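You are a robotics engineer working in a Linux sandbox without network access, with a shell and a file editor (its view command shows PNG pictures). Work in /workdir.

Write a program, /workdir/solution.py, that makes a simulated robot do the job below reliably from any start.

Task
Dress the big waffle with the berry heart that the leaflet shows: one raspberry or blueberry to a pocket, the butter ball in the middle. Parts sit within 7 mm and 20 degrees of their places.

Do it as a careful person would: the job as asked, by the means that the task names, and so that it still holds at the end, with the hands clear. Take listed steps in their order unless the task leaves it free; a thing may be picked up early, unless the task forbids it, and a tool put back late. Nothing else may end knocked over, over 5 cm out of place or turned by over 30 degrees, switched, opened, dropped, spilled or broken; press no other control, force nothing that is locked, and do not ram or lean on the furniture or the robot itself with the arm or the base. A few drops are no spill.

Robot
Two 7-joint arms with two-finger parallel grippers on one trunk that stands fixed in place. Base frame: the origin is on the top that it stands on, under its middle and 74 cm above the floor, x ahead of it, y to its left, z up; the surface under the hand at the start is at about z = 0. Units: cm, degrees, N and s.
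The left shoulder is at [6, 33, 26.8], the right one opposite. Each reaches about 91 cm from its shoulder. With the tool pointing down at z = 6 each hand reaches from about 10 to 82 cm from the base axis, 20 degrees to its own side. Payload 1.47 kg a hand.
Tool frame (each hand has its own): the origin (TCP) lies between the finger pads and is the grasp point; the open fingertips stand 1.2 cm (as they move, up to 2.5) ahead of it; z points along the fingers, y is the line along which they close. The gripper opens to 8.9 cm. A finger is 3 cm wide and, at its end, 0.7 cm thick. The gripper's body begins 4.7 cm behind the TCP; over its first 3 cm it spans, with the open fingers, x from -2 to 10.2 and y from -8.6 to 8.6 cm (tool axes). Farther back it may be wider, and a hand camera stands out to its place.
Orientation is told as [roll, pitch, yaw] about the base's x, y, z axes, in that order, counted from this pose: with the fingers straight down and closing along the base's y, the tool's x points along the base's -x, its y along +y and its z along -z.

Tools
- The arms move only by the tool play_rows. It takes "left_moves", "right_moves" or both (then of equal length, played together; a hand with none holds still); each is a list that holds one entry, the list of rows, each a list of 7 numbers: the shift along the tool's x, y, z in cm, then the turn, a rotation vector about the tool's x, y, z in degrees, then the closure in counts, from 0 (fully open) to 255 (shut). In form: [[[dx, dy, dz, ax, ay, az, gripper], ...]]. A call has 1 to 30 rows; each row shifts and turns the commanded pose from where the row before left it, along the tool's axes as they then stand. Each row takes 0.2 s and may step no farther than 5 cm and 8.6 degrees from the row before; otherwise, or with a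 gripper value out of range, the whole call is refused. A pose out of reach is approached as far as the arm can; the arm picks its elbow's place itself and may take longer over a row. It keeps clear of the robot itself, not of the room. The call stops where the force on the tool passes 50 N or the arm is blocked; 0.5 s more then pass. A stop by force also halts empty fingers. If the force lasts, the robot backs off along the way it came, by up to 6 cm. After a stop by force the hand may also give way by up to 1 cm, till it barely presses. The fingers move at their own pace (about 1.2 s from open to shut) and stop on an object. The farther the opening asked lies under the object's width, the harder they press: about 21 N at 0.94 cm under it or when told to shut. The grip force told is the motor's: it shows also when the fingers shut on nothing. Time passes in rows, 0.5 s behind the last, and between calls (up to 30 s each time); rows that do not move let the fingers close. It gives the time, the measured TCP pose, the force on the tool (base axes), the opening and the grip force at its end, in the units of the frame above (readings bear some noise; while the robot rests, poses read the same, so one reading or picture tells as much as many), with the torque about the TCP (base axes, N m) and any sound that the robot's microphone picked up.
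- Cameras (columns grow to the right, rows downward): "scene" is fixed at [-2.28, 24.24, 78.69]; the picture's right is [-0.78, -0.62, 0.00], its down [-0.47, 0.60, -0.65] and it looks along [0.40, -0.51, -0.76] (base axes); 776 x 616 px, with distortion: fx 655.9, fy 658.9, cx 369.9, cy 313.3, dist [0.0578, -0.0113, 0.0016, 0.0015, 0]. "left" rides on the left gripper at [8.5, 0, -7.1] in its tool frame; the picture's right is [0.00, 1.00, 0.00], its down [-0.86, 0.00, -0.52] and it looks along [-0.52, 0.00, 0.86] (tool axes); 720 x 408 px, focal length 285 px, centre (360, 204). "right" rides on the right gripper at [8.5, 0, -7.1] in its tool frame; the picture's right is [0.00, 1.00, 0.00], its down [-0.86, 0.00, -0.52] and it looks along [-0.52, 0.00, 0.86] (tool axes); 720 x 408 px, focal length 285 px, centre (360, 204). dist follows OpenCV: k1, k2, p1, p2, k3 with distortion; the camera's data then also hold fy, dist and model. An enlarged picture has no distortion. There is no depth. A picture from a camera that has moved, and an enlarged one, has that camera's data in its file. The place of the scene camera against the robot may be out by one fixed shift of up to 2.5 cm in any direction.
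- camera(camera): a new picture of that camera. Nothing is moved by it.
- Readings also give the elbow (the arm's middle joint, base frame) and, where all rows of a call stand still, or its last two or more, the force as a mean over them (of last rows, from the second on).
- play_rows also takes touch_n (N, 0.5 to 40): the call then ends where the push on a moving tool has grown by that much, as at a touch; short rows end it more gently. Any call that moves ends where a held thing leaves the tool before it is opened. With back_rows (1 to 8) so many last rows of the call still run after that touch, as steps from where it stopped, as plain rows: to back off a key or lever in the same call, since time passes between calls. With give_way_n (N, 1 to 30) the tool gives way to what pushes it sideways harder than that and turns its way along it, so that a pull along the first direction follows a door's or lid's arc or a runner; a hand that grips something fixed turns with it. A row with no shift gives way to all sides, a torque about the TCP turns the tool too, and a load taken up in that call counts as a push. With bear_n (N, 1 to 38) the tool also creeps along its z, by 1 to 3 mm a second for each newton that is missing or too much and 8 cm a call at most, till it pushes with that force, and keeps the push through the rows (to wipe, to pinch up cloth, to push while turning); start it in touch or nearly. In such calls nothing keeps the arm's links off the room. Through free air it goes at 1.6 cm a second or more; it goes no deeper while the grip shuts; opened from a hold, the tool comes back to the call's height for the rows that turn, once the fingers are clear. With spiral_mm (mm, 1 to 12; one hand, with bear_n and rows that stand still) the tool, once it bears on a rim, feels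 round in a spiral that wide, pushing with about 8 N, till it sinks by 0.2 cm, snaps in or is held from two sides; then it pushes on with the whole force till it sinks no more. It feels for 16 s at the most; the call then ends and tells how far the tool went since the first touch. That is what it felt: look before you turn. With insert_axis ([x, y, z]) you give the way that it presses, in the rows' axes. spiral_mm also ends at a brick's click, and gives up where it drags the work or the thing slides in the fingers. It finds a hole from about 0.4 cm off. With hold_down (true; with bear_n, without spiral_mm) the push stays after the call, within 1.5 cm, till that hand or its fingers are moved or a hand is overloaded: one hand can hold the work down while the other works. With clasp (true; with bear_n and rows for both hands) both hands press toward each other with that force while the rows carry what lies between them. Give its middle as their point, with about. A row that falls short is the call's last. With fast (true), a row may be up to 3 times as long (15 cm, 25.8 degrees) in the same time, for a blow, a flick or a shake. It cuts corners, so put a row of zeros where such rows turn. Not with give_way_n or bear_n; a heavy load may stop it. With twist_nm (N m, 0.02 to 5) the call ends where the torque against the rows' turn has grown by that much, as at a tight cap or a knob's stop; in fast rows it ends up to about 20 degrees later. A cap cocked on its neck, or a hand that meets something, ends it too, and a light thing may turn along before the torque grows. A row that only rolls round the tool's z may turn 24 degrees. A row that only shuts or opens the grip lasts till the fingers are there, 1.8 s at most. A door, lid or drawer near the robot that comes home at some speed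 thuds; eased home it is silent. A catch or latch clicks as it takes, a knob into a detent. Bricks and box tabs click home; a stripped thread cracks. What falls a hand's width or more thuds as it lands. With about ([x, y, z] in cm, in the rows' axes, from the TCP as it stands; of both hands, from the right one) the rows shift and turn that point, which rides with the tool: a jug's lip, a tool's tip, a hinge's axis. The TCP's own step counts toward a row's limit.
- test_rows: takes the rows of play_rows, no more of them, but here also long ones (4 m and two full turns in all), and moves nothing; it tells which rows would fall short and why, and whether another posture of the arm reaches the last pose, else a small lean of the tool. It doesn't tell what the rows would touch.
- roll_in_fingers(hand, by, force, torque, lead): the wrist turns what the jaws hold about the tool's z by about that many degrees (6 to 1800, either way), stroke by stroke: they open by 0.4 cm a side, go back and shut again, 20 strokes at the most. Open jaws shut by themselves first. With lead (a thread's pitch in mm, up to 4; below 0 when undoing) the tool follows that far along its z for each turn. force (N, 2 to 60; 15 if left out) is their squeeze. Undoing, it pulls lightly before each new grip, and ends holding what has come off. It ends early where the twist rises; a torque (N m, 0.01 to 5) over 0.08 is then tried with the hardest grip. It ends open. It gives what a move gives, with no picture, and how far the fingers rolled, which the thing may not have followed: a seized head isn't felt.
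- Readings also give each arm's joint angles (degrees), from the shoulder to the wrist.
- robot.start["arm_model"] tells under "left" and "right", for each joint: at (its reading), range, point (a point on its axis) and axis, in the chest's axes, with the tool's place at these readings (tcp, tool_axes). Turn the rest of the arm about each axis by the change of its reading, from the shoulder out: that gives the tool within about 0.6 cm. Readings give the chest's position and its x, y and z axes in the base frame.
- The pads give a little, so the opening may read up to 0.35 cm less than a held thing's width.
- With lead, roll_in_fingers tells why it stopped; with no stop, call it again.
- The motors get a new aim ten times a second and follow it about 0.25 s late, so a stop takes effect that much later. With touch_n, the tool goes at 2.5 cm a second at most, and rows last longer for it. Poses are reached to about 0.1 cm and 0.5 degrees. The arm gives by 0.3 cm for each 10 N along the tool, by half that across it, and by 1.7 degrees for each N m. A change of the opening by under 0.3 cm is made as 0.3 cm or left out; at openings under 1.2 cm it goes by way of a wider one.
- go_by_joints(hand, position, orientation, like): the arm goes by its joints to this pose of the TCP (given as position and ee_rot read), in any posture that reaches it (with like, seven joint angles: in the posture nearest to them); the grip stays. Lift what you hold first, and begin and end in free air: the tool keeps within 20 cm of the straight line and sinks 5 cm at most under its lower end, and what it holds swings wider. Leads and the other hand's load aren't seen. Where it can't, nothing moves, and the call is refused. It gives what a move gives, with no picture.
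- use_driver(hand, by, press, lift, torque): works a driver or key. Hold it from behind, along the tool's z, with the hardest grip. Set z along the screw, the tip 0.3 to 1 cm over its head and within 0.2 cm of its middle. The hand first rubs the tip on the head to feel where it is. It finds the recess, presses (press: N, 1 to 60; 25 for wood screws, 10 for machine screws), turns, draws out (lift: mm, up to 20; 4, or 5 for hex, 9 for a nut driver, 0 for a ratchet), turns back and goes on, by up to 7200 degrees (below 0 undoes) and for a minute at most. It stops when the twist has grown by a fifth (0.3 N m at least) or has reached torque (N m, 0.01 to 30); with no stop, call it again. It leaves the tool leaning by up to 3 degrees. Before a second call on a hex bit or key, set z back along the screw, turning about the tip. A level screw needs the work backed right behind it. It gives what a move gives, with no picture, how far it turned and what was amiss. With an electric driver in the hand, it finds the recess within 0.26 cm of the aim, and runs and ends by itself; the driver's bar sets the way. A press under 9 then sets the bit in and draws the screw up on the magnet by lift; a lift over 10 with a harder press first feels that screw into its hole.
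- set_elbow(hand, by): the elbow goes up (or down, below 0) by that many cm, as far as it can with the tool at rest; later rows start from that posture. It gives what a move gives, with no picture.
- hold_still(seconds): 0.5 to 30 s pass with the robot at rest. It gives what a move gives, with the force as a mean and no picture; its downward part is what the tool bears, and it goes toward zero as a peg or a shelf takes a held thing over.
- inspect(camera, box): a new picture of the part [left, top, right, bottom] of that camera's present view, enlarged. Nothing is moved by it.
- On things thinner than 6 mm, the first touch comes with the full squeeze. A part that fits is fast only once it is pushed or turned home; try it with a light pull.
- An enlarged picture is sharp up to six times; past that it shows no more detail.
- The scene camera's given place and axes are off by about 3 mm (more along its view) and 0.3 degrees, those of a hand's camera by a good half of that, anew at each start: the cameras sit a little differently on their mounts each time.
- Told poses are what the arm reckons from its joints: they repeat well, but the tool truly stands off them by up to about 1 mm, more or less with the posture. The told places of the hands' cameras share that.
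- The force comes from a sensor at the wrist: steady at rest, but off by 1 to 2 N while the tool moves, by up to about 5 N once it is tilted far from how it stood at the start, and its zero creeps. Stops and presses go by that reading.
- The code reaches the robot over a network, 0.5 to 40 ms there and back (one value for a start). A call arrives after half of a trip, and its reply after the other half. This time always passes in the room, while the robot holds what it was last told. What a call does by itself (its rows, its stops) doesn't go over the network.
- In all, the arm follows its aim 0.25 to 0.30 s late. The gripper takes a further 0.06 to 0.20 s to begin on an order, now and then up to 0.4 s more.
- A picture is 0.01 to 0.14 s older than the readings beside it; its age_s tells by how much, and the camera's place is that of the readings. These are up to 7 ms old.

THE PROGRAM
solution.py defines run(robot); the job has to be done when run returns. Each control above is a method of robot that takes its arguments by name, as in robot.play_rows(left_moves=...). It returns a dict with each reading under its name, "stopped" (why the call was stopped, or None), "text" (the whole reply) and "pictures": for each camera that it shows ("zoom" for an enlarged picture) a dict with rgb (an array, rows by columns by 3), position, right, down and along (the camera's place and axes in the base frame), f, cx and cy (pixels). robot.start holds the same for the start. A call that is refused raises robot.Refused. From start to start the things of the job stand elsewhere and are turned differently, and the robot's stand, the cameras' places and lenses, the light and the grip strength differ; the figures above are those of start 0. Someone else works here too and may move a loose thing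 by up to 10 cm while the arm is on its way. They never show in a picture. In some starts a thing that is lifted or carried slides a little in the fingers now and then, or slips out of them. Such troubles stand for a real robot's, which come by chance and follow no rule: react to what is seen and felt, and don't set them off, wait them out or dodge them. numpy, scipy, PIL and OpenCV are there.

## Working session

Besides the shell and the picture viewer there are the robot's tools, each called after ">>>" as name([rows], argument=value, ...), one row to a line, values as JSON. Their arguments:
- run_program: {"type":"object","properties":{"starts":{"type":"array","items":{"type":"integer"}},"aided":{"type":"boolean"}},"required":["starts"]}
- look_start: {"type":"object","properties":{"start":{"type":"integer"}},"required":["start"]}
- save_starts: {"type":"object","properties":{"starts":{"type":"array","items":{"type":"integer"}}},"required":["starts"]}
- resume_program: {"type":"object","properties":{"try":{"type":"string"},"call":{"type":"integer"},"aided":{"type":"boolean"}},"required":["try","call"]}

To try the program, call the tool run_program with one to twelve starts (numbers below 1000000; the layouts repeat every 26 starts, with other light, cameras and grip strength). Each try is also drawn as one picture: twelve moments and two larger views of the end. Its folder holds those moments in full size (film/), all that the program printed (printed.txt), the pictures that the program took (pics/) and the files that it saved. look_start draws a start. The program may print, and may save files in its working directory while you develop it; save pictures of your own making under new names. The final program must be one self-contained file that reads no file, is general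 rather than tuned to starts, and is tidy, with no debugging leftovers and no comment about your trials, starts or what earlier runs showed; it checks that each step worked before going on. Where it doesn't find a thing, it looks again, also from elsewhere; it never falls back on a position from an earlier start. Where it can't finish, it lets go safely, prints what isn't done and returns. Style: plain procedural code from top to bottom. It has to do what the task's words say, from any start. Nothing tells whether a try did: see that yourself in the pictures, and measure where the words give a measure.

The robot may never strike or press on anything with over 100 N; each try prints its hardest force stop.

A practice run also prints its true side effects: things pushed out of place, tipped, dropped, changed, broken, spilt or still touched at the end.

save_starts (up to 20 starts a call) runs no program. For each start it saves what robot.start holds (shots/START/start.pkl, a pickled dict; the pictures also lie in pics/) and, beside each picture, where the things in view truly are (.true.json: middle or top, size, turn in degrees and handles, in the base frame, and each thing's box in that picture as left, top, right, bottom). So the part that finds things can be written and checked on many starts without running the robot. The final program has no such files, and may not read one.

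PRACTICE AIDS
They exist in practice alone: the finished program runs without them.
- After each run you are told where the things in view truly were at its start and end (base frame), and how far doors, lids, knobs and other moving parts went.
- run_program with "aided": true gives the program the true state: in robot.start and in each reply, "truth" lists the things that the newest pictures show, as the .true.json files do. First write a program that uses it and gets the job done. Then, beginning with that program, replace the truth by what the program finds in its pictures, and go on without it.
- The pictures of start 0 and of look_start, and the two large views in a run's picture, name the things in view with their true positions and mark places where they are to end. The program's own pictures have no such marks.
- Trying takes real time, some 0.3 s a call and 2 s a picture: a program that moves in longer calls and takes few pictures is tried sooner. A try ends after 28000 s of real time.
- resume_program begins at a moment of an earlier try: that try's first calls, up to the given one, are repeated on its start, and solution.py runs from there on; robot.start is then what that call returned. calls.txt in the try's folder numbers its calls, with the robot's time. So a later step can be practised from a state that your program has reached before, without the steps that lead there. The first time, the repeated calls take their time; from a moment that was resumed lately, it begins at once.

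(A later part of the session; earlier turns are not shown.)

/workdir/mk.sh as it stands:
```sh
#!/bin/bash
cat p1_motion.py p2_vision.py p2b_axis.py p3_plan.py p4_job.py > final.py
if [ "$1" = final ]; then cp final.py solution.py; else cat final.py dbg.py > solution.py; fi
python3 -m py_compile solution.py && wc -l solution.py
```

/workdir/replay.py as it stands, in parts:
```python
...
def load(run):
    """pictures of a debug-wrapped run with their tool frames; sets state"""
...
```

>>> run_program(starts=[385,358,387,388,389,390,391,392], aided=true)

```text
start 385: the program ran to its end; ended at 705 s after 569 calls; force stops 0; side effects: none; picture: runs/092_start385/film.png
truly, at the start (base frame, cm): raspberry middle [34.0, -11.5, 1.4], turned -32.0 degrees; raspberry middle [7.2, -21.3, 1.0], turned -70.0 degrees; raspberry middle [51.4, -17.1, 1.4], turned 125.0 degrees; blueberry middle [51.2, -35.6, 0.8], turned 43.0 degrees; raspberry middle [36.5, -25.2, 1.0], turned 20.0 degrees; blueberry middle [46.8, -6.6, 1.2], turned 13.0 degrees; raspberry middle [21.0, -13.1, 1.0], turned -155.0 degrees; raspberry middle [15.5, -12.3, 1.0], turned -71.0 degrees; blueberry middle [15.2, -5.7, 0.8], turned 1.0 degrees; butter ball middle [41.4, -16.3, 1.3], turned -96.0 degrees; blueberry middle [45.7, -14.2, 1.2], turned -46.0 degrees; raspberry middle [51.5, -25.4, 1.0], turned -120.0 degrees; raspberry middle [12.5, -20.5, 1.0], turned 106.0 degrees; blueberry middle [27.2, -24.2, 0.8], turned -105.0 degrees; raspberry middle [18.0, -36.7, 1.0], turned 60.0 degrees; raspberry middle [19.8, -28.5, 1.0], turned -99.0 degrees
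truly, at the end (base frame, cm): raspberry middle [33.2, -38.4, 3.4], turned 0.0 degrees; raspberry middle [38.7, -35.6, 3.4], turned 126.0 degrees; raspberry middle [30.5, -41.0, 3.4], turned 154.0 degrees; blueberry middle [38.7, -43.7, 3.2], turned -121.0 degrees; raspberry middle [35.8, -35.7, 3.4], turned -41.0 degrees; blueberry middle [33.1, -41.0, 3.2], turned -73.0 degrees; raspberry middle [41.3, -38.3, 3.4], turned 26.0 degrees; raspberry middle [38.6, -40.9, 3.4], turned -37.0 degrees; blueberry middle [35.9, -43.6, 3.2], turned 90.0 degrees; butter ball middle [35.9, -41.0, 3.3], turned -66.0 degrees; blueberry middle [38.5, -38.3, 3.2], turned -14.0 degrees; raspberry middle [33.2, -43.6, 3.4], turned -109.0 degrees; raspberry middle [35.8, -46.3, 3.4], turned 95.0 degrees; blueberry middle [35.9, -38.2, 3.2], turned 20.0 degrees; raspberry middle [38.6, -46.3, 3.4], turned 4.0 degrees; raspberry middle [41.2, -43.6, 3.4], turned -63.0 degrees
{'CLOSE': 31, 'False': 2, 'WORLD': 4, 'SET ': 4}
[]
END t=705 real 982 []

start 358: the program ran to its end; ended at 518 s after 407 calls; force stops 0; side effects: none; picture: runs/092_start358/film.png
truly, at the start (base frame, cm): raspberry middle [41.5, -9.2, 1.4], turned -71.0 degrees; raspberry middle [34.7, -24.6, 1.0], turned 164.0 degrees; raspberry middle [51.3, -22.1, 1.0], turned -43.0 degrees; blueberry middle [21.9, -20.8, 0.8], turned 25.0 degrees; raspberry middle [27.6, -9.2, 1.4], turned 97.0 degrees; blueberry middle [36.7, -8.5, 1.2], turned -8.0 degrees; raspberry middle [30.6, -26.4, 1.0], turned -178.0 degrees; raspberry middle [51.6, -26.6, 1.0], turned 3.0 degrees; blueberry middle [48.6, -10.4, 1.2], turned -15.0 degrees; butter ball middle [49.6, -6.6, 1.3], turned -24.0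 degrees; blueberry middle [14.0, -13.8, 0.8], turned 25.0 degrees; raspberry middle [18.4, -14.1, 1.0], turned 177.0 degrees; raspberry middle [34.9, -16.3, 1.4], turned -12.0 degrees; blueberry middle [38.6, -22.1, 0.8], turned 11.0 degrees; raspberry middle [26.1, -13.0, 1.4], turned -172.0 degrees; raspberry middle [44.4, -14.7, 1.4], turned 152.0 degrees
truly, at the end (base frame, cm): raspberry middle [33.2, -38.3, 3.4], turned -38.0 degrees; raspberry middle [38.6, -35.6, 3.4], turned 102.0 degrees; raspberry middle [30.5, -41.0, 3.4], turned -41.0 degrees; blueberry middle [35.8, -38.4, 3.2], turned -90.0 degrees; raspberry middle [38.5, -46.3, 3.4], turned -143.0 degrees; blueberry middle [38.5, -43.7, 3.2], turned -156.0 degrees; raspberry middle [41.3, -38.4, 3.4], turned 35.0 degrees; raspberry middle [33.1, -43.7, 3.4], turned 19.0 degrees; blueberry middle [33.0, -41.0, 3.2], turned 14.0 degrees; butter ball middle [35.8, -41.0, 3.3], turned -21.0 degrees; blueberry middle [35.7, -43.7, 3.2], turned 145.0 degrees; raspberry middle [38.6, -41.1, 3.4], turned -151.0 degrees; raspberry middle [35.8, -35.6, 3.4], turned -11.0 degrees; blueberry middle [38.5, -38.3, 3.2], turned -77.0 degrees; raspberry middle [41.1, -43.7, 3.4], turned 37.0 degrees; raspberry middle [35.7, -46.4, 3.4], turned 180.0 degrees
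{'CLOSE': 19, 'WORLD': 3}
[]
END t=518 real 750 []

start 387: the program ran to its end; ended at 522 s after 424 calls; force stops 0; side effects: none; picture: runs/092_start387/film.png
truly, at the start (base frame, cm): raspberry middle [4.4, -9.6, 1.0], turned -75.0 degrees; raspberry middle [8.7, -15.7, 1.0], turned -49.0 degrees; raspberry middle [50.4, -7.3, 1.4], turned 78.0 degrees; blueberry middle [13.0, -9.8, 0.8], turned -44.0 degrees; raspberry middle [39.9, -18.5, 1.0], turned 4.0 degrees; blueberry middle [32.7, -9.6, 1.2], turned 22.0 degrees; raspberry middle [15.3, -16.7, 1.0], turned -71.0 degrees; raspberry middle [45.5, -3.1, 1.4], turned -120.0 degrees; blueberry middle [41.8, -12.0, 1.2], turned 151.0 degrees; butter ball middle [34.8, -20.8, 0.9], turned 41.0 degrees; blueberry middle [51.1, -19.9, 0.8], turned -75.0 degrees; raspberry middle [45.8, -11.7, 1.4], turned 75.0 degrees; raspberry middle [51.8, -12.9, 1.4], turned -172.0 degrees; blueberry middle [45.5, -21.1, 0.8], turned -130.0 degrees; raspberry middle [30.5, -20.5, 1.0], turned -27.0 degrees; raspberry middle [14.5, -26.8, 1.0], turned -124.0 degrees
truly, at the end (base frame, cm): raspberry middle [41.2, -38.7, 3.4], turned -61.0 degrees; raspberry middle [38.6, -35.9, 3.4], turned -19.0 degrees; raspberry middle [30.5, -36.0, 3.4], turned 94.0 degrees; blueberry middle [35.9, -33.2, 3.2], turned -122.0 degrees; raspberry middle [35.9, -30.6, 3.4], turned 37.0 degrees; blueberry middle [35.9, -38.7, 3.2], turned 142.0 degrees; raspberry middle [41.2, -33.3, 3.4], turned -37.0 degrees; raspberry middle [33.2, -33.3, 3.4], turned -108.0 degrees; blueberry middle [38.4, -38.6, 3.2], turned 45.0 degrees; butter ball middle [35.8, -36.0, 3.3], turned 85.0 degrees; blueberry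 middle [33.1, -36.0, 3.2], turned -61.0 degrees; raspberry middle [35.9, -41.4, 3.4], turned 73.0 degrees; raspberry middle [33.2, -38.8, 3.4], turned 113.0 degrees; blueberry middle [38.5, -33.3, 3.2], turned -102.0 degrees; raspberry middle [38.6, -30.5, 3.4], turned 92.0 degrees; raspberry middle [38.5, -41.4, 3.4], turned -175.0 degrees
{'CLOSE': 19, 'WORLD': 3, 'SET ': 1}
[]
END t=522 real 736 []

start 388: the program ran to its end; ended at 583 s after 454 calls; force stops 0; side effects: none; picture: runs/092_start388/film.png
truly, at the start (base frame, cm): raspberry middle [15.4, -12.2, 1.0], turned 26.0 degrees; raspberry middle [45.6, -2.3, 1.4], turned 167.0 degrees; raspberry middle [14.9, -1.9, 1.0], turned 42.0 degrees; blueberry middle [18.5, -16.5, 0.8], turned 25.0 degrees; raspberry middle [51.5, -26.6, 1.0], turned 178.0 degrees; blueberry middle [35.4, -5.6, 1.2], turned 91.0 degrees; raspberry middle [35.7, -20.1, 1.0], turned 152.0 degrees; raspberry middle [49.9, -7.4, 1.4], turned 20.0 degrees; blueberry middle [39.8, -19.4, 0.8], turned 127.0 degrees; butter ball middle [46.2, -5.9, 1.3], turned 3.0 degrees; blueberry middle [17.1, -25.7, 0.8], turned 66.0 degrees; raspberry middle [47.7, -18.6, 1.0], turned -4.0 degrees; raspberry middle [29.3, -8.6, 1.4], turned 132.0 degrees; blueberry middle [17.9, -7.7, 0.8], turned 39.0 degrees; raspberry middle [52.1, -1.9, 1.4], turned -162.0 degrees; raspberry middle [44.8, -11.8, 1.4], turned 108.0 degrees
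truly, at the end (base frame, cm): raspberry middle [38.4, -36.0, 3.4], turned 57.0 degrees; raspberry middle [33.1, -33.3, 3.4], turned 46.0 degrees; raspberry middle [41.2, -38.6, 3.4], turned 29.0 degrees; blueberry middle [35.9, -33.3, 3.2], turned 146.0 degrees; raspberry middle [35.9, -41.3, 3.4], turned -166.0 degrees; blueberry middle [33.0, -36.0, 3.2], turned -61.0 degrees; raspberry middle [41.2, -33.2, 3.4], turned 0.0 degrees; raspberry middle [33.1, -38.8, 3.4], turned -40.0 degrees; blueberry middle [38.4, -38.7, 3.2], turned -23.0 degrees; butter ball middle [35.8, -35.9, 3.3], turned 1.0 degrees; blueberry middle [35.9, -38.7, 3.2], turned 4.0 degrees; raspberry middle [38.5, -41.4, 3.4], turned -62.0 degrees; raspberry middle [38.5, -30.6, 3.4], turned -108.0 degrees; blueberry middle [38.4, -33.3, 3.2], turned -107.0 degrees; raspberry middle [30.5, -36.0, 3.4], turned -108.0 degrees; raspberry middle [35.8, -30.6, 3.4], turned -161.0 degrees
{'CLOSE': 22, 'WORLD': 3, 'SET ': 2}
[]
END t=583 real 832 []

start 389: the program ran to its end; ended at 618 s after 494 calls; force stops 0; side effects: none; picture: runs/092_start389/film.png
truly, at the start (base frame, cm): raspberry middle [43.9, 1.9, 1.4], turned 62.0 degrees; raspberry middle [19.5, -18.0, 1.0], turned 82.0 degrees; raspberry middle [6.9, 2.8, 1.0], turned 49.0 degrees; blueberry middle [15.7, -8.2, 0.8], turned 10.0 degrees; raspberry middle [10.2, -11.4, 1.0], turned -62.0 degrees; blueberry middle [38.0, -13.5, 0.8], turned 42.0 degrees; raspberry middle [50.4, -7.0, 1.4], turned -33.0 degrees; raspberry middle [25.0, -16.5, 1.0], turned 123.0 degrees; blueberry middle [28.1, -2.0, 1.2], turned 40.0 degrees; butter ball middle [42.4, -14.8, 0.9], turned -72.0 degrees; blueberry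 middle [50.2, -24.8, 0.8], turned -162.0 degrees; raspberry middle [50.3, 0.8, 1.4], turned -88.0 degrees; blueberry middle [23.5, -12.8, 0.8], turned -2.0 degrees; raspberry middle [30.7, -11.6, 1.0], turned 87.0 degrees; raspberry middle [40.2, -0.9, 1.4], turned 99.0 degrees; plunger middle [51.5, -49.8, 8.9], turned 0.0 degrees
truly, at the end (base frame, cm): raspberry middle [33.2, -33.7, 3.4], turned 74.0 degrees; raspberry middle [38.5, -30.9, 3.4], turned 110.0 degrees; raspberry middle [35.8, -25.6, 3.4], turned -144.0 degrees; blueberry middle [35.8, -33.6, 3.2], turned -24.0 degrees; raspberry middle [41.1, -28.4, 3.4], turned 135.0 degrees; blueberry middle [38.6, -28.2, 3.2], turned 71.0 degrees; raspberry middle [33.2, -28.2, 3.4], turned 28.0 degrees; raspberry middle [41.2, -33.7, 3.4], turned -28.0 degrees; blueberry middle [38.5, -33.6, 3.2], turned 72.0 degrees; butter ball middle [35.9, -31.0, 3.3], turned -40.0 degrees; blueberry middle [33.1, -31.0, 3.2], turned 48.0 degrees; raspberry middle [30.4, -31.0, 3.4], turned -105.0 degrees; raspberry middle [38.5, -25.5, 3.4], turned -18.0 degrees; blueberry middle [35.8, -28.4, 3.2], turned -61.0 degrees; raspberry middle [38.5, -36.3, 3.4], turned 90.0 degrees; raspberry middle [35.8, -36.3, 3.4], turned 130.0 degrees
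{'CLOSE': 32, 'False': 2, 'WORLD': 4}
[]
END t=618 real 870 []

start 390: the program ran to its end; ended at 555 s after 434 calls; force stops 0; side effects: none; picture: runs/092_start390/film.png
truly, at the start (base frame, cm): raspberry middle [30.7, -9.3, 1.4], turned -169.0 degrees; raspberry middle [36.4, -7.5, 1.4], turned 130.0 degrees; raspberry middle [43.9, -12.8, 1.4], turned -148.0 degrees; blueberry middle [47.8, -25.8, 0.8], turned 51.0 degrees; raspberry middle [19.2, -30.5, 1.0], turned 38.0 degrees; blueberry middle [11.4, -0.7, 0.8], turned 92.0 degrees; raspberry middle [37.4, -25.5, 1.0], turned 162.0 degrees; raspberry middle [50.5, -31.7, 1.0], turned 103.0 degrees; blueberry middle [30.1, -15.8, 1.2], turned 19.0 degrees; butter ball middle [50.1, -8.4, 1.3], turned 136.0 degrees; blueberry middle [41.4, -25.2, 0.8], turned 12.0 degrees; raspberry middle [26.2, -17.5, 1.4], turned 85.0 degrees; raspberry middle [16.9, -9.0, 1.0], turned 85.0 degrees; blueberry middle [40.3, -12.3, 1.2], turned -44.0 degrees; raspberry middle [30.2, -24.3, 1.0], turned 12.0 degrees; raspberry middle [50.5, -12.8, 1.4], turned -162.0 degrees
truly, at the end (base frame, cm): raspberry middle [35.9, -35.5, 3.4], turned -140.0 degrees; raspberry middle [35.7, -46.4, 3.4], turned 11.0 degrees; raspberry middle [33.1, -38.4, 3.4], turned 152.0 degrees; blueberry middle [33.1, -41.0, 3.2], turned -100.0 degrees; raspberry middle [38.5, -35.5, 3.4], turned 141.0 degrees; blueberry middle [35.9, -43.8, 3.2], turned -43.0 degrees; raspberry middle [38.5, -46.4, 3.4], turned 101.0 degrees; raspberry middle [33.1, -43.8, 3.4], turned 43.0 degrees; blueberry middle [35.9, -38.3, 3.2], turned -42.0 degrees; butter ball middle [35.8, -41.0, 3.3], turned 165.0 degrees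; blueberry middle [38.6, -38.3, 3.2], turned 40.0 degrees; raspberry middle [38.6, -41.0, 3.4], turned -2.0 degrees; raspberry middle [41.1, -43.7, 3.4], turned -67.0 degrees; blueberry middle [38.6, -43.7, 3.2], turned 167.0 degrees; raspberry middle [41.2, -38.3, 3.4], turned 40.0 degrees; raspberry middle [30.5, -41.0, 3.4], turned -145.0 degrees
{'CLOSE': 22, 'WORLD': 3, 'SET ': 1}
[]
END t=555 real 804 []

start 391: the program ran to its end; ended at 538 s after 433 calls; force stops 0; side effects: none; picture: runs/092_start391/film.png
truly, at the start (base frame, cm): raspberry middle [26.3, -6.1, 1.4], turned -29.0 degrees; raspberry middle [34.1, -19.9, 1.0], turned 109.0 degrees; raspberry middle [13.8, -24.1, 1.0], turned -50.0 degrees; blueberry middle [25.1, -21.0, 0.8], turned -120.0 degrees; raspberry middle [2.0, -11.6, 1.0], turned -39.0 degrees; blueberry middle [12.3, -12.0, 0.8], turned 36.0 degrees; raspberry middle [6.6, 5.0, 1.0], turned 113.0 degrees; raspberry middle [46.4, -6.0, 1.4], turned 143.0 degrees; blueberry middle [11.0, -5.4, 0.8], turned 28.0 degrees; butter ball middle [41.2, -1.3, 1.3], turned 117.0 degrees; blueberry middle [41.9, -10.1, 1.2], turned 123.0 degrees; raspberry middle [22.1, -11.6, 1.4], turned -90.0 degrees; raspberry middle [47.0, -9.9, 1.4], turned -52.0 degrees; blueberry middle [34.2, -10.8, 1.2], turned -43.0 degrees; raspberry middle [46.3, -18.6, 1.0], turned 160.0 degrees; raspberry middle [46.5, -22.6, 1.0], turned 122.0 degrees
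truly, at the end (base frame, cm): raspberry middle [33.5, -41.3, 3.4], turned 90.0 degrees; raspberry middle [33.5, -30.7, 3.4], turned 52.0 degrees; raspberry middle [36.3, -33.2, 3.4], turned -15.0 degrees; blueberry middle [30.8, -38.7, 3.2], turned 0.0 degrees; raspberry middle [33.6, -36.0, 3.4], turned -25.0 degrees; blueberry middle [30.9, -33.3, 3.2], turned -19.0 degrees; raspberry middle [30.9, -30.6, 3.4], turned -97.0 degrees; raspberry middle [25.5, -36.0, 3.4], turned 145.0 degrees; blueberry middle [33.6, -33.2, 3.2], turned 12.0 degrees; butter ball middle [30.8, -36.0, 3.3], turned 119.0 degrees; blueberry middle [28.2, -36.0, 3.2], turned 151.0 degrees; raspberry middle [36.1, -38.7, 3.4], turned 90.0 degrees; raspberry middle [28.2, -38.7, 3.4], turned -51.0 degrees; blueberry middle [33.6, -38.7, 3.2], turned -11.0 degrees; raspberry middle [28.2, -33.4, 3.4], turned 176.0 degrees; raspberry middle [30.9, -41.4, 3.4], turned 123.0 degrees
{'CLOSE': 23, 'WORLD': 3, 'SET ': 1}
[]
END t=538 real 765 []

start 392: the program ran to its end; ended at 524 s after 418 calls; force stops 0; side effects: none; picture: runs/092_start392/film.png
truly, at the start (base frame, cm): raspberry middle [35.0, -14.0, 1.0], turned -152.0 degrees; raspberry middle [40.2, -6.0, 1.4], turned -115.0 degrees; raspberry middle [34.1, -4.5, 1.4], turned -30.0 degrees; blueberry middle [40.2, 1.0, 1.2], turned -23.0 degrees; raspberry middle [26.9, -6.1, 1.4], turned -104.0 degrees; blueberry middle [50.5, 1.4, 1.2], turned -105.0 degrees; raspberry middle [14.7, -13.3, 1.0], turned 118.0 degrees; raspberry middle [51.1, -23.3, 1.0], turned -69.0 degrees; blueberry middle [8.0, -11.4, 0.8], turned -150.0 degrees; butter ball middle [52.1, -8.0, 1.3], turned -162.0 degrees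; blueberry middle [44.4, -5.3, 1.2], turned -70.0 degrees; raspberry middle [18.0, -23.4, 1.0], turned 117.0 degrees; raspberry middle [46.8, -15.5, 1.0], turned -58.0 degrees; blueberry middle [30.1, -2.6, 1.2], turned -31.0 degrees; raspberry middle [10.2, -3.5, 1.0], turned 146.0 degrees; raspberry middle [19.5, -13.6, 1.0], turned 12.0 degrees
truly, at the end (base frame, cm): raspberry middle [35.7, -25.7, 3.4], turned -121.0 degrees; raspberry middle [33.2, -28.3, 3.4], turned -84.0 degrees; raspberry middle [35.9, -36.4, 3.4], turned 0.0 degrees; blueberry middle [38.6, -33.6, 3.2], turned 6.0 degrees; raspberry middle [38.5, -36.4, 3.4], turned -161.0 degrees; blueberry middle [33.2, -30.9, 3.2], turned -119.0 degrees; raspberry middle [30.5, -31.1, 3.4], turned -72.0 degrees; blueberry middle [35.9, -28.4, 3.2], turned 134.0 degrees; butter ball middle [35.8, -30.9, 3.3], turned -145.0 degrees; blueberry middle [38.5, -28.3, 3.2], turned -38.0 degrees; raspberry middle [38.6, -31.0, 3.4], turned 123.0 degrees; raspberry middle [33.2, -33.7, 3.4], turned -30.0 degrees; blueberry middle [35.9, -33.6, 3.2], turned 90.0 degrees; fruit dish middle [37.8, -2.1, 0.6], turned -90.0 degrees; mini mould middle [24.8, 10.4, 0.7], turned -90.0 degrees; mini mould middle [33.3, 10.4, 0.7], turned -90.0 degrees
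{'CLOSE': 19, 'WORLD': 4}
[]
END t=524 real 750 []
```

```bash
cd /workdir && ./mk.sh final && cp final.py bak2/final_v4.py && grep -h WORLD runs/092_start392/log.txt | cut -c1-170; grep -B12 -A1 "False" runs/092_start385/log.txt runs/092_start389/log.txt | cut -d- -f2- | cut -c1-170 | tail -50; python3 - <<'EOF'
import glob,re,numpy as np,pickle,collections
gf=[];tilt=[];sl=[];C=collections.Counter();mx=[]
for r in sorted(glob.glob('runs/092*')):
    t=open(r+'/log.txt').read()
    gf+=[float(x) for x in re.findall(r'held .* gf ([\d.]+)',t)]
    tilt+=[float(x) for x in re.findall(r'tilt[= ]([\d.]+)',t)]
    sl+=[float(x) for x in re.findall(r'slide ([\d.]+)',t)]
    C.update(re.findall(r'CLOSE (\d+)',t)); mx+=[float(x) for x in re.findall(r'CLOSE \d+ [\d.]+ ([\d.]+)',t)]
    L=pickle.load(open(r+'/log.pkl','rb'))
    last=[l[1] for l in L if l[1]][-9:]
    seen={(t['name'],tuple(t['centre'])):t['tilt'] for T in last for t in T if t['name'] in('raspberry','blueberry','butter ball')}
    print(r,len(seen),'on waffle',sum(k[1][2]>3 for k in seen),'max tilt',max(seen.values()))
print('held force',np.percentile(gf,[0,5,50,95,100]),'tilt',np.percentile(tilt,[50,99,100]),'slide',np.percentile(sl,[50,95,100]),sorted(C.items()),max(mx))
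EOF
```

```text
1071 solution.py
t=37 WORLD 9 pics 16 parts 0 seated; waffle [ 35.71 -31.03  -0.3 ] tray [37.8 -2.2  0. ] leaflet [ 55.  -18.2   0. ] mount [ 0.08 -0.12 -0.12  0.23 -0.12 -0.  ] clutter 1
t=37 WORLD 9 pics 16 parts 0 seated; waffle [ 35.71 -31.03  -0.3 ] tray [37.8 -2.2  0. ] leaflet [ 55.  -18.2   0. ] mount [ 0.08 -0.12 -0.12  0.23 -0.12 -0.  ] clutter 1
t=490 WORLD 9 pics 15 parts 15 seated; waffle [ 35.74 -31.03  -0.33] tray [38.  -2.2  0. ] leaflet [ 55.  -18.2   0. ] mount [ 0.08 -0.12 -0.12  0.23 -0.12 -0.  ] clutter
t=524 WORLD 16 pics 16 parts 16 seated; waffle [ 35.74 -31.03  -0.31] tray [37.8 -2.2  0. ] leaflet [ 55. -18.   0.] mount [ 0.08 -0.12 -0.12  0.23 -0.12 -0.  ] clutter 1
t=37 WORLD 9 pics 16 parts 0 seated; waffle [ 35.85 -41.05  -0.09] tray [ 37.8 -12.    0. ] leaflet [ 55.2 -28.2   0. ] mount [ 0.15 -0.08  0.15 -0.01  0.36  0.01] clutte
t=37 WORLD 9 pics 16 parts 0 seated; waffle [ 35.85 -41.05  -0.09] tray [ 37.8 -12.    0. ] leaflet [ 55.2 -28.2   0. ] mount [ 0.15 -0.08  0.15 -0.01  0.36  0.01] clutte
   pinpoint butter ball [ 41.48 -16.31   1.3 ] -> [ 41.5  -16.31   1.3 ] TRUE [41.4, -16.3, 1.3] d=[-0.1   0.01  0.  ] tilt=0
   creep 0.14  [ 41.5  -16.31   1.08] yaw -0 lean 0 err [ 0.12 -0.07  0.01] F [-0.4, -0.1, 0.2]
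   CLOSE 206 1.95 0.0 1.5
   CLOSE 206 1.95 0.0 1.7
   CLOSE 207 1.95 0.1 1.5
   CLOSE 207 1.95 0.1 1.6
   CLOSE 208 1.64 0.1 0.9
   CLOSE 209 1.55 0.1 1.0
runs/092_start385/log.txt:   grip False from 170 2.96 0.0
   pinpoint butter ball [ 41.5  -16.31   1.3 ] -> None TRUE [41.2, -11.1, 1.3] d=[-0.3   5.21  0.  ] tilt=0
16.31   1.3 ] -> False None gf 0.0 open 2.96 tests 4
t=115 WORLD 9 pics 16 parts 0 seated; waffle [ 35.84 -41.08  -0.1 ] tray [ 37.8 -12.    0. ] leaflet [ 55.2 -28.2   0. ] mount [ 0.15 -0.08  0.15 -0.01  0.36  0.01] clutt
-
   held [-0.03 -0.   -0.22] -> [ 0.03 -0.   -0.22] TRUE [ 0.03  0.02 -0.29] tilt 0 gf 2.6 open 1.8 slide 0.05 
   creep 0.08  [ 35.82 -31.     3.38] yaw -0 lean 0 err [ 0.07 -0.01 -0.03] F [0.0, -0.4, 0.2]
   pinpoint butter ball [ 35.85 -31.     3.3 ] -> [ 35.92 -31.03   3.3 ] TRUE [35.9, -31.0, 3.3] d=[-0.02  0.03  0.  ] tilt=0
t=72 PUT butter ball (0, 0) True waffle [ 35.85 -31.     0.02]
   pinpoint blueberry [15.7  -8.17  0.75] -> [15.72 -8.17  0.75] TRUE [15.7, -8.2, 0.8] d=[-0.02 -0.03  0.05] tilt=0
   creep 0.03  [15.72 -8.17  0.53] yaw -15 lean 0 err [-0.03  0.   -0.01] F [-0.1, 0.1, 0.5]
   CLOSE 211 1.56 0.1 1.0
   CLOSE 211 1.56 0.0 0.9
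   CLOSE 212 1.76 0.1 1.5
   CLOSE 212 1.44 0.1 1.0
   CLOSE 213 1.48 0.0 1.0
   CLOSE 214 1.48 0.1 0.9
runs/092_start389/log.txt:   grip False from 170 2.95 0.0
   pinpoint blueberry [15.72 -8.17  0.75] -> None TRUE [12.7, -2.0, 0.8] d=[-3.02  6.17  0.05] tilt=0
8.17  0.75] -> False None gf 0.2 open 2.95 tests 8
t=136 WORLD 9 pics 16 parts 1 seated; waffle [ 35.83 -31.05  -0.29] tray [38.  -2.2  0. ] leaflet [ 55.8 -21.    0. ] mount [-0.12 -0.03 -0.18  0.04 -0.02  0.17] clutter 
runs/092_start358 16 on waffle 16 max tilt 0
runs/092_start385 16 on waffle 16 max tilt 0
runs/092_start387 16 on waffle 16 max tilt 0
runs/092_start388 16 on waffle 16 max tilt 0
runs/092_start389 16 on waffle 16 max tilt 0
runs/092_start390 16 on waffle 16 max tilt 0
runs/092_start391 16 on waffle 16 max tilt 0
runs/092_start392 16 on waffle 16 max tilt 0
held force [0.6   0.8   1.5   2.465 3.   ] tilt [0. 1. 1.] slide [0.04   0.1165 0.19  ] [('206', 120), ('207', 12), ('208', 1), ('209', 1), ('211', 49), ('212', 2), ('213', 1), ('214', 1)] 3.1
```

View /workdir/runs/092_start392/film.png

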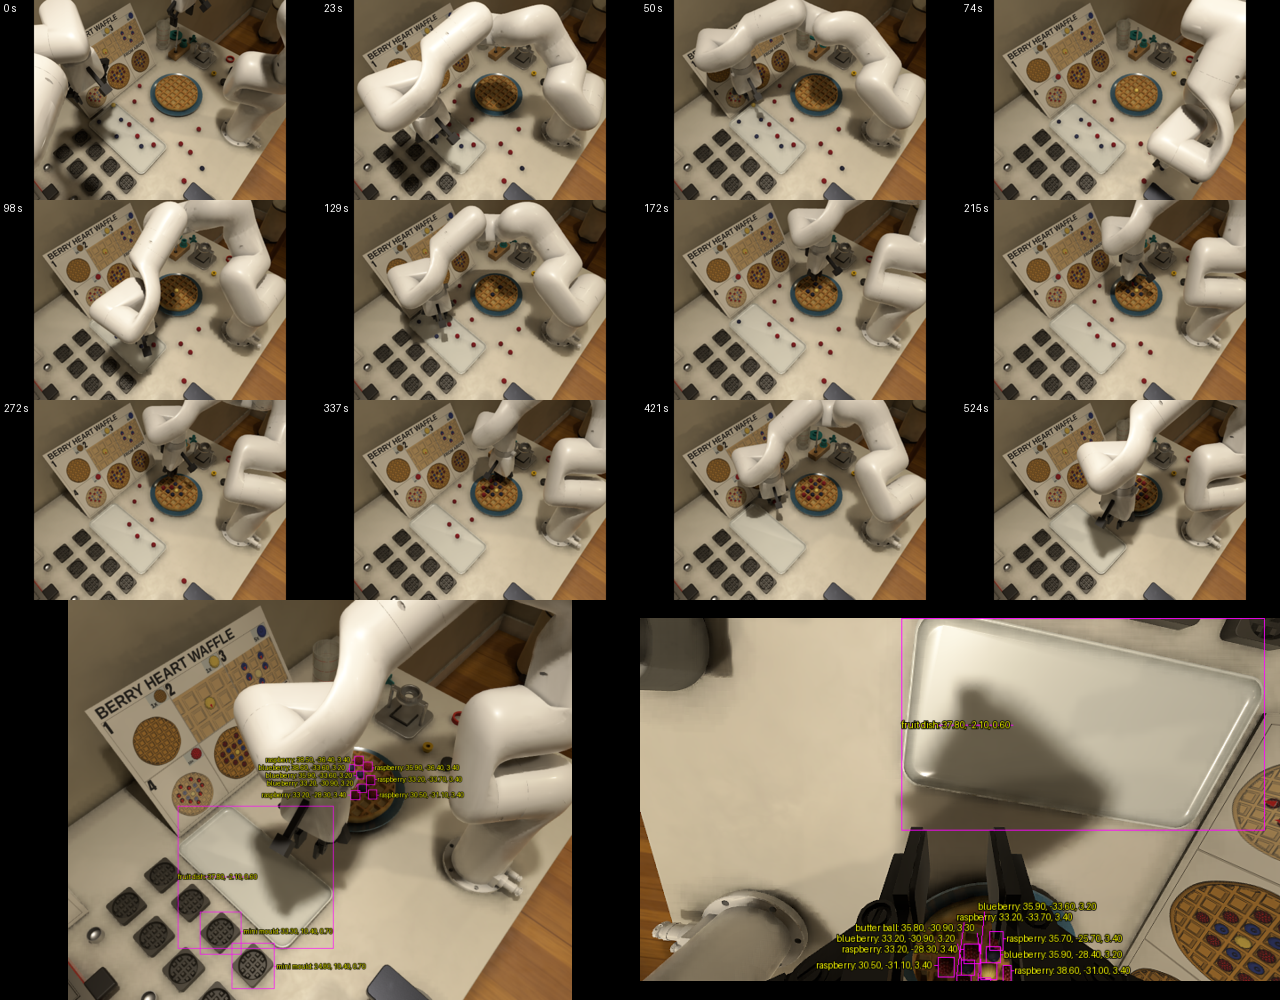

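```bash
cd /workdir && cmp solution.py bak2/final_v4.py && diff bak2/final_v3.py solution.py; awk 'length>120' solution.py | wc -l
```

```text
165,166c165,166
< # radius, height of the middle when it stands, closure that just clears it
< KINDS = {'butter ball': (0.92, 0.90, 199), 'blueberry': (0.79, 0.75, 205), 'raspberry': (0.93, 1.00, 199)}
---
> # radius, height of the middle when it stands, closure that presses it lightly
> KINDS = {'butter ball': (0.92, 0.90, 206), 'blueberry': (0.79, 0.75, 211), 'raspberry': (0.93, 1.00, 206)}
703c703
<     narrow = KINDS[part['kind']][2] - 16
---
>     narrow = KINDS[part['kind']][2] - 22
825c825
<     if not holds():
---
>     if not holds(robot):
833c833
<             world['parts'] += [state['held']] if holds() else []
---
>             world['parts'] += [state['held']] if holds(robot) else []
843,844c843,849
< def holds():
<     return 'held' in state and state['reply']['right_grip_force'] > 0.45
---
> def holds(robot):
>     """Whether the fingers still press on the part taken. A light press may read low, so it is read again."""
>     for _ in range(4 if 'held' in state else 0):
>         if state['reply']['right_grip_force'] > 0.35:
>             return True
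>         call(robot, 'hold_still', seconds=0.5)
>     return False
848c853
<     """Closes on a soft part with 2 to 3 N. Says whether it is between the fingers.
---
>     """Closes on a soft part with 1 to 2 N. Says whether it is between the fingers.
850,851c855,856
<     Jaws that stop short of the opening asked may go on to their full squeeze. So a short
<     order sets them closing, and the next row asks for the width at which they will stop:
---
>     Jaws that stop a millimetre short of the opening asked may go on to their full squeeze. So they
>     are asked for only a little less than the part's width, and the next row takes even that back:
853,859c858,864
<     clear = KINDS[kind][2]
<     for press in (9, 10, 11):
<         set_jaws(robot, clear)
<         reply = call(robot, 'play_rows', right_moves=[[[0, 0, -0.1, 0, 0, 0, clear + press],
<                                                       [0, 0, 0.1, 0, 0, 0, clear + 4]]])
<         reply = set_jaws(robot, closure_for(reply['right_opening']))
<         if reply['right_grip_force'] > 1.1:
---
>     for further in (0, 0, 1, 1, 2, 3):
>         closure = KINDS[kind][2] + further
>         set_jaws(robot, closure - 9)
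>         closed = call(robot, 'play_rows', right_moves=[[[0, 0, -0.1, 0, 0, 0, closure],
>                                                        [0, 0, 0.1, 0, 0, 0, closure - 5]]])
>         kept = set_jaws(robot, closure_for(closed['right_opening']))
>         if (closed['right_grip_force'] + kept['right_grip_force']) / 2 > 0.97:
914c919
<             return holds()
---
>             return holds(robot)
921c926
<     if creep(robot, pose) > 0.5 or not holds():
---
>     if creep(robot, pose) > 0.5 or not holds(robot):
958c963
<     if move(robot, route) or not holds() or not lower_and_let_go(robot, pose):
---
>     if move(robot, route) or not holds(robot) or not lower_and_let_go(robot, pose):
983c988
<     if move(robot, route) or not holds():
---
>     if move(robot, route) or not holds(robot):
1023c1028
<     if not holds():
---
>     if not holds(robot):
1062c1067
<     if holds():
---
>     if holds(robot):
0
```

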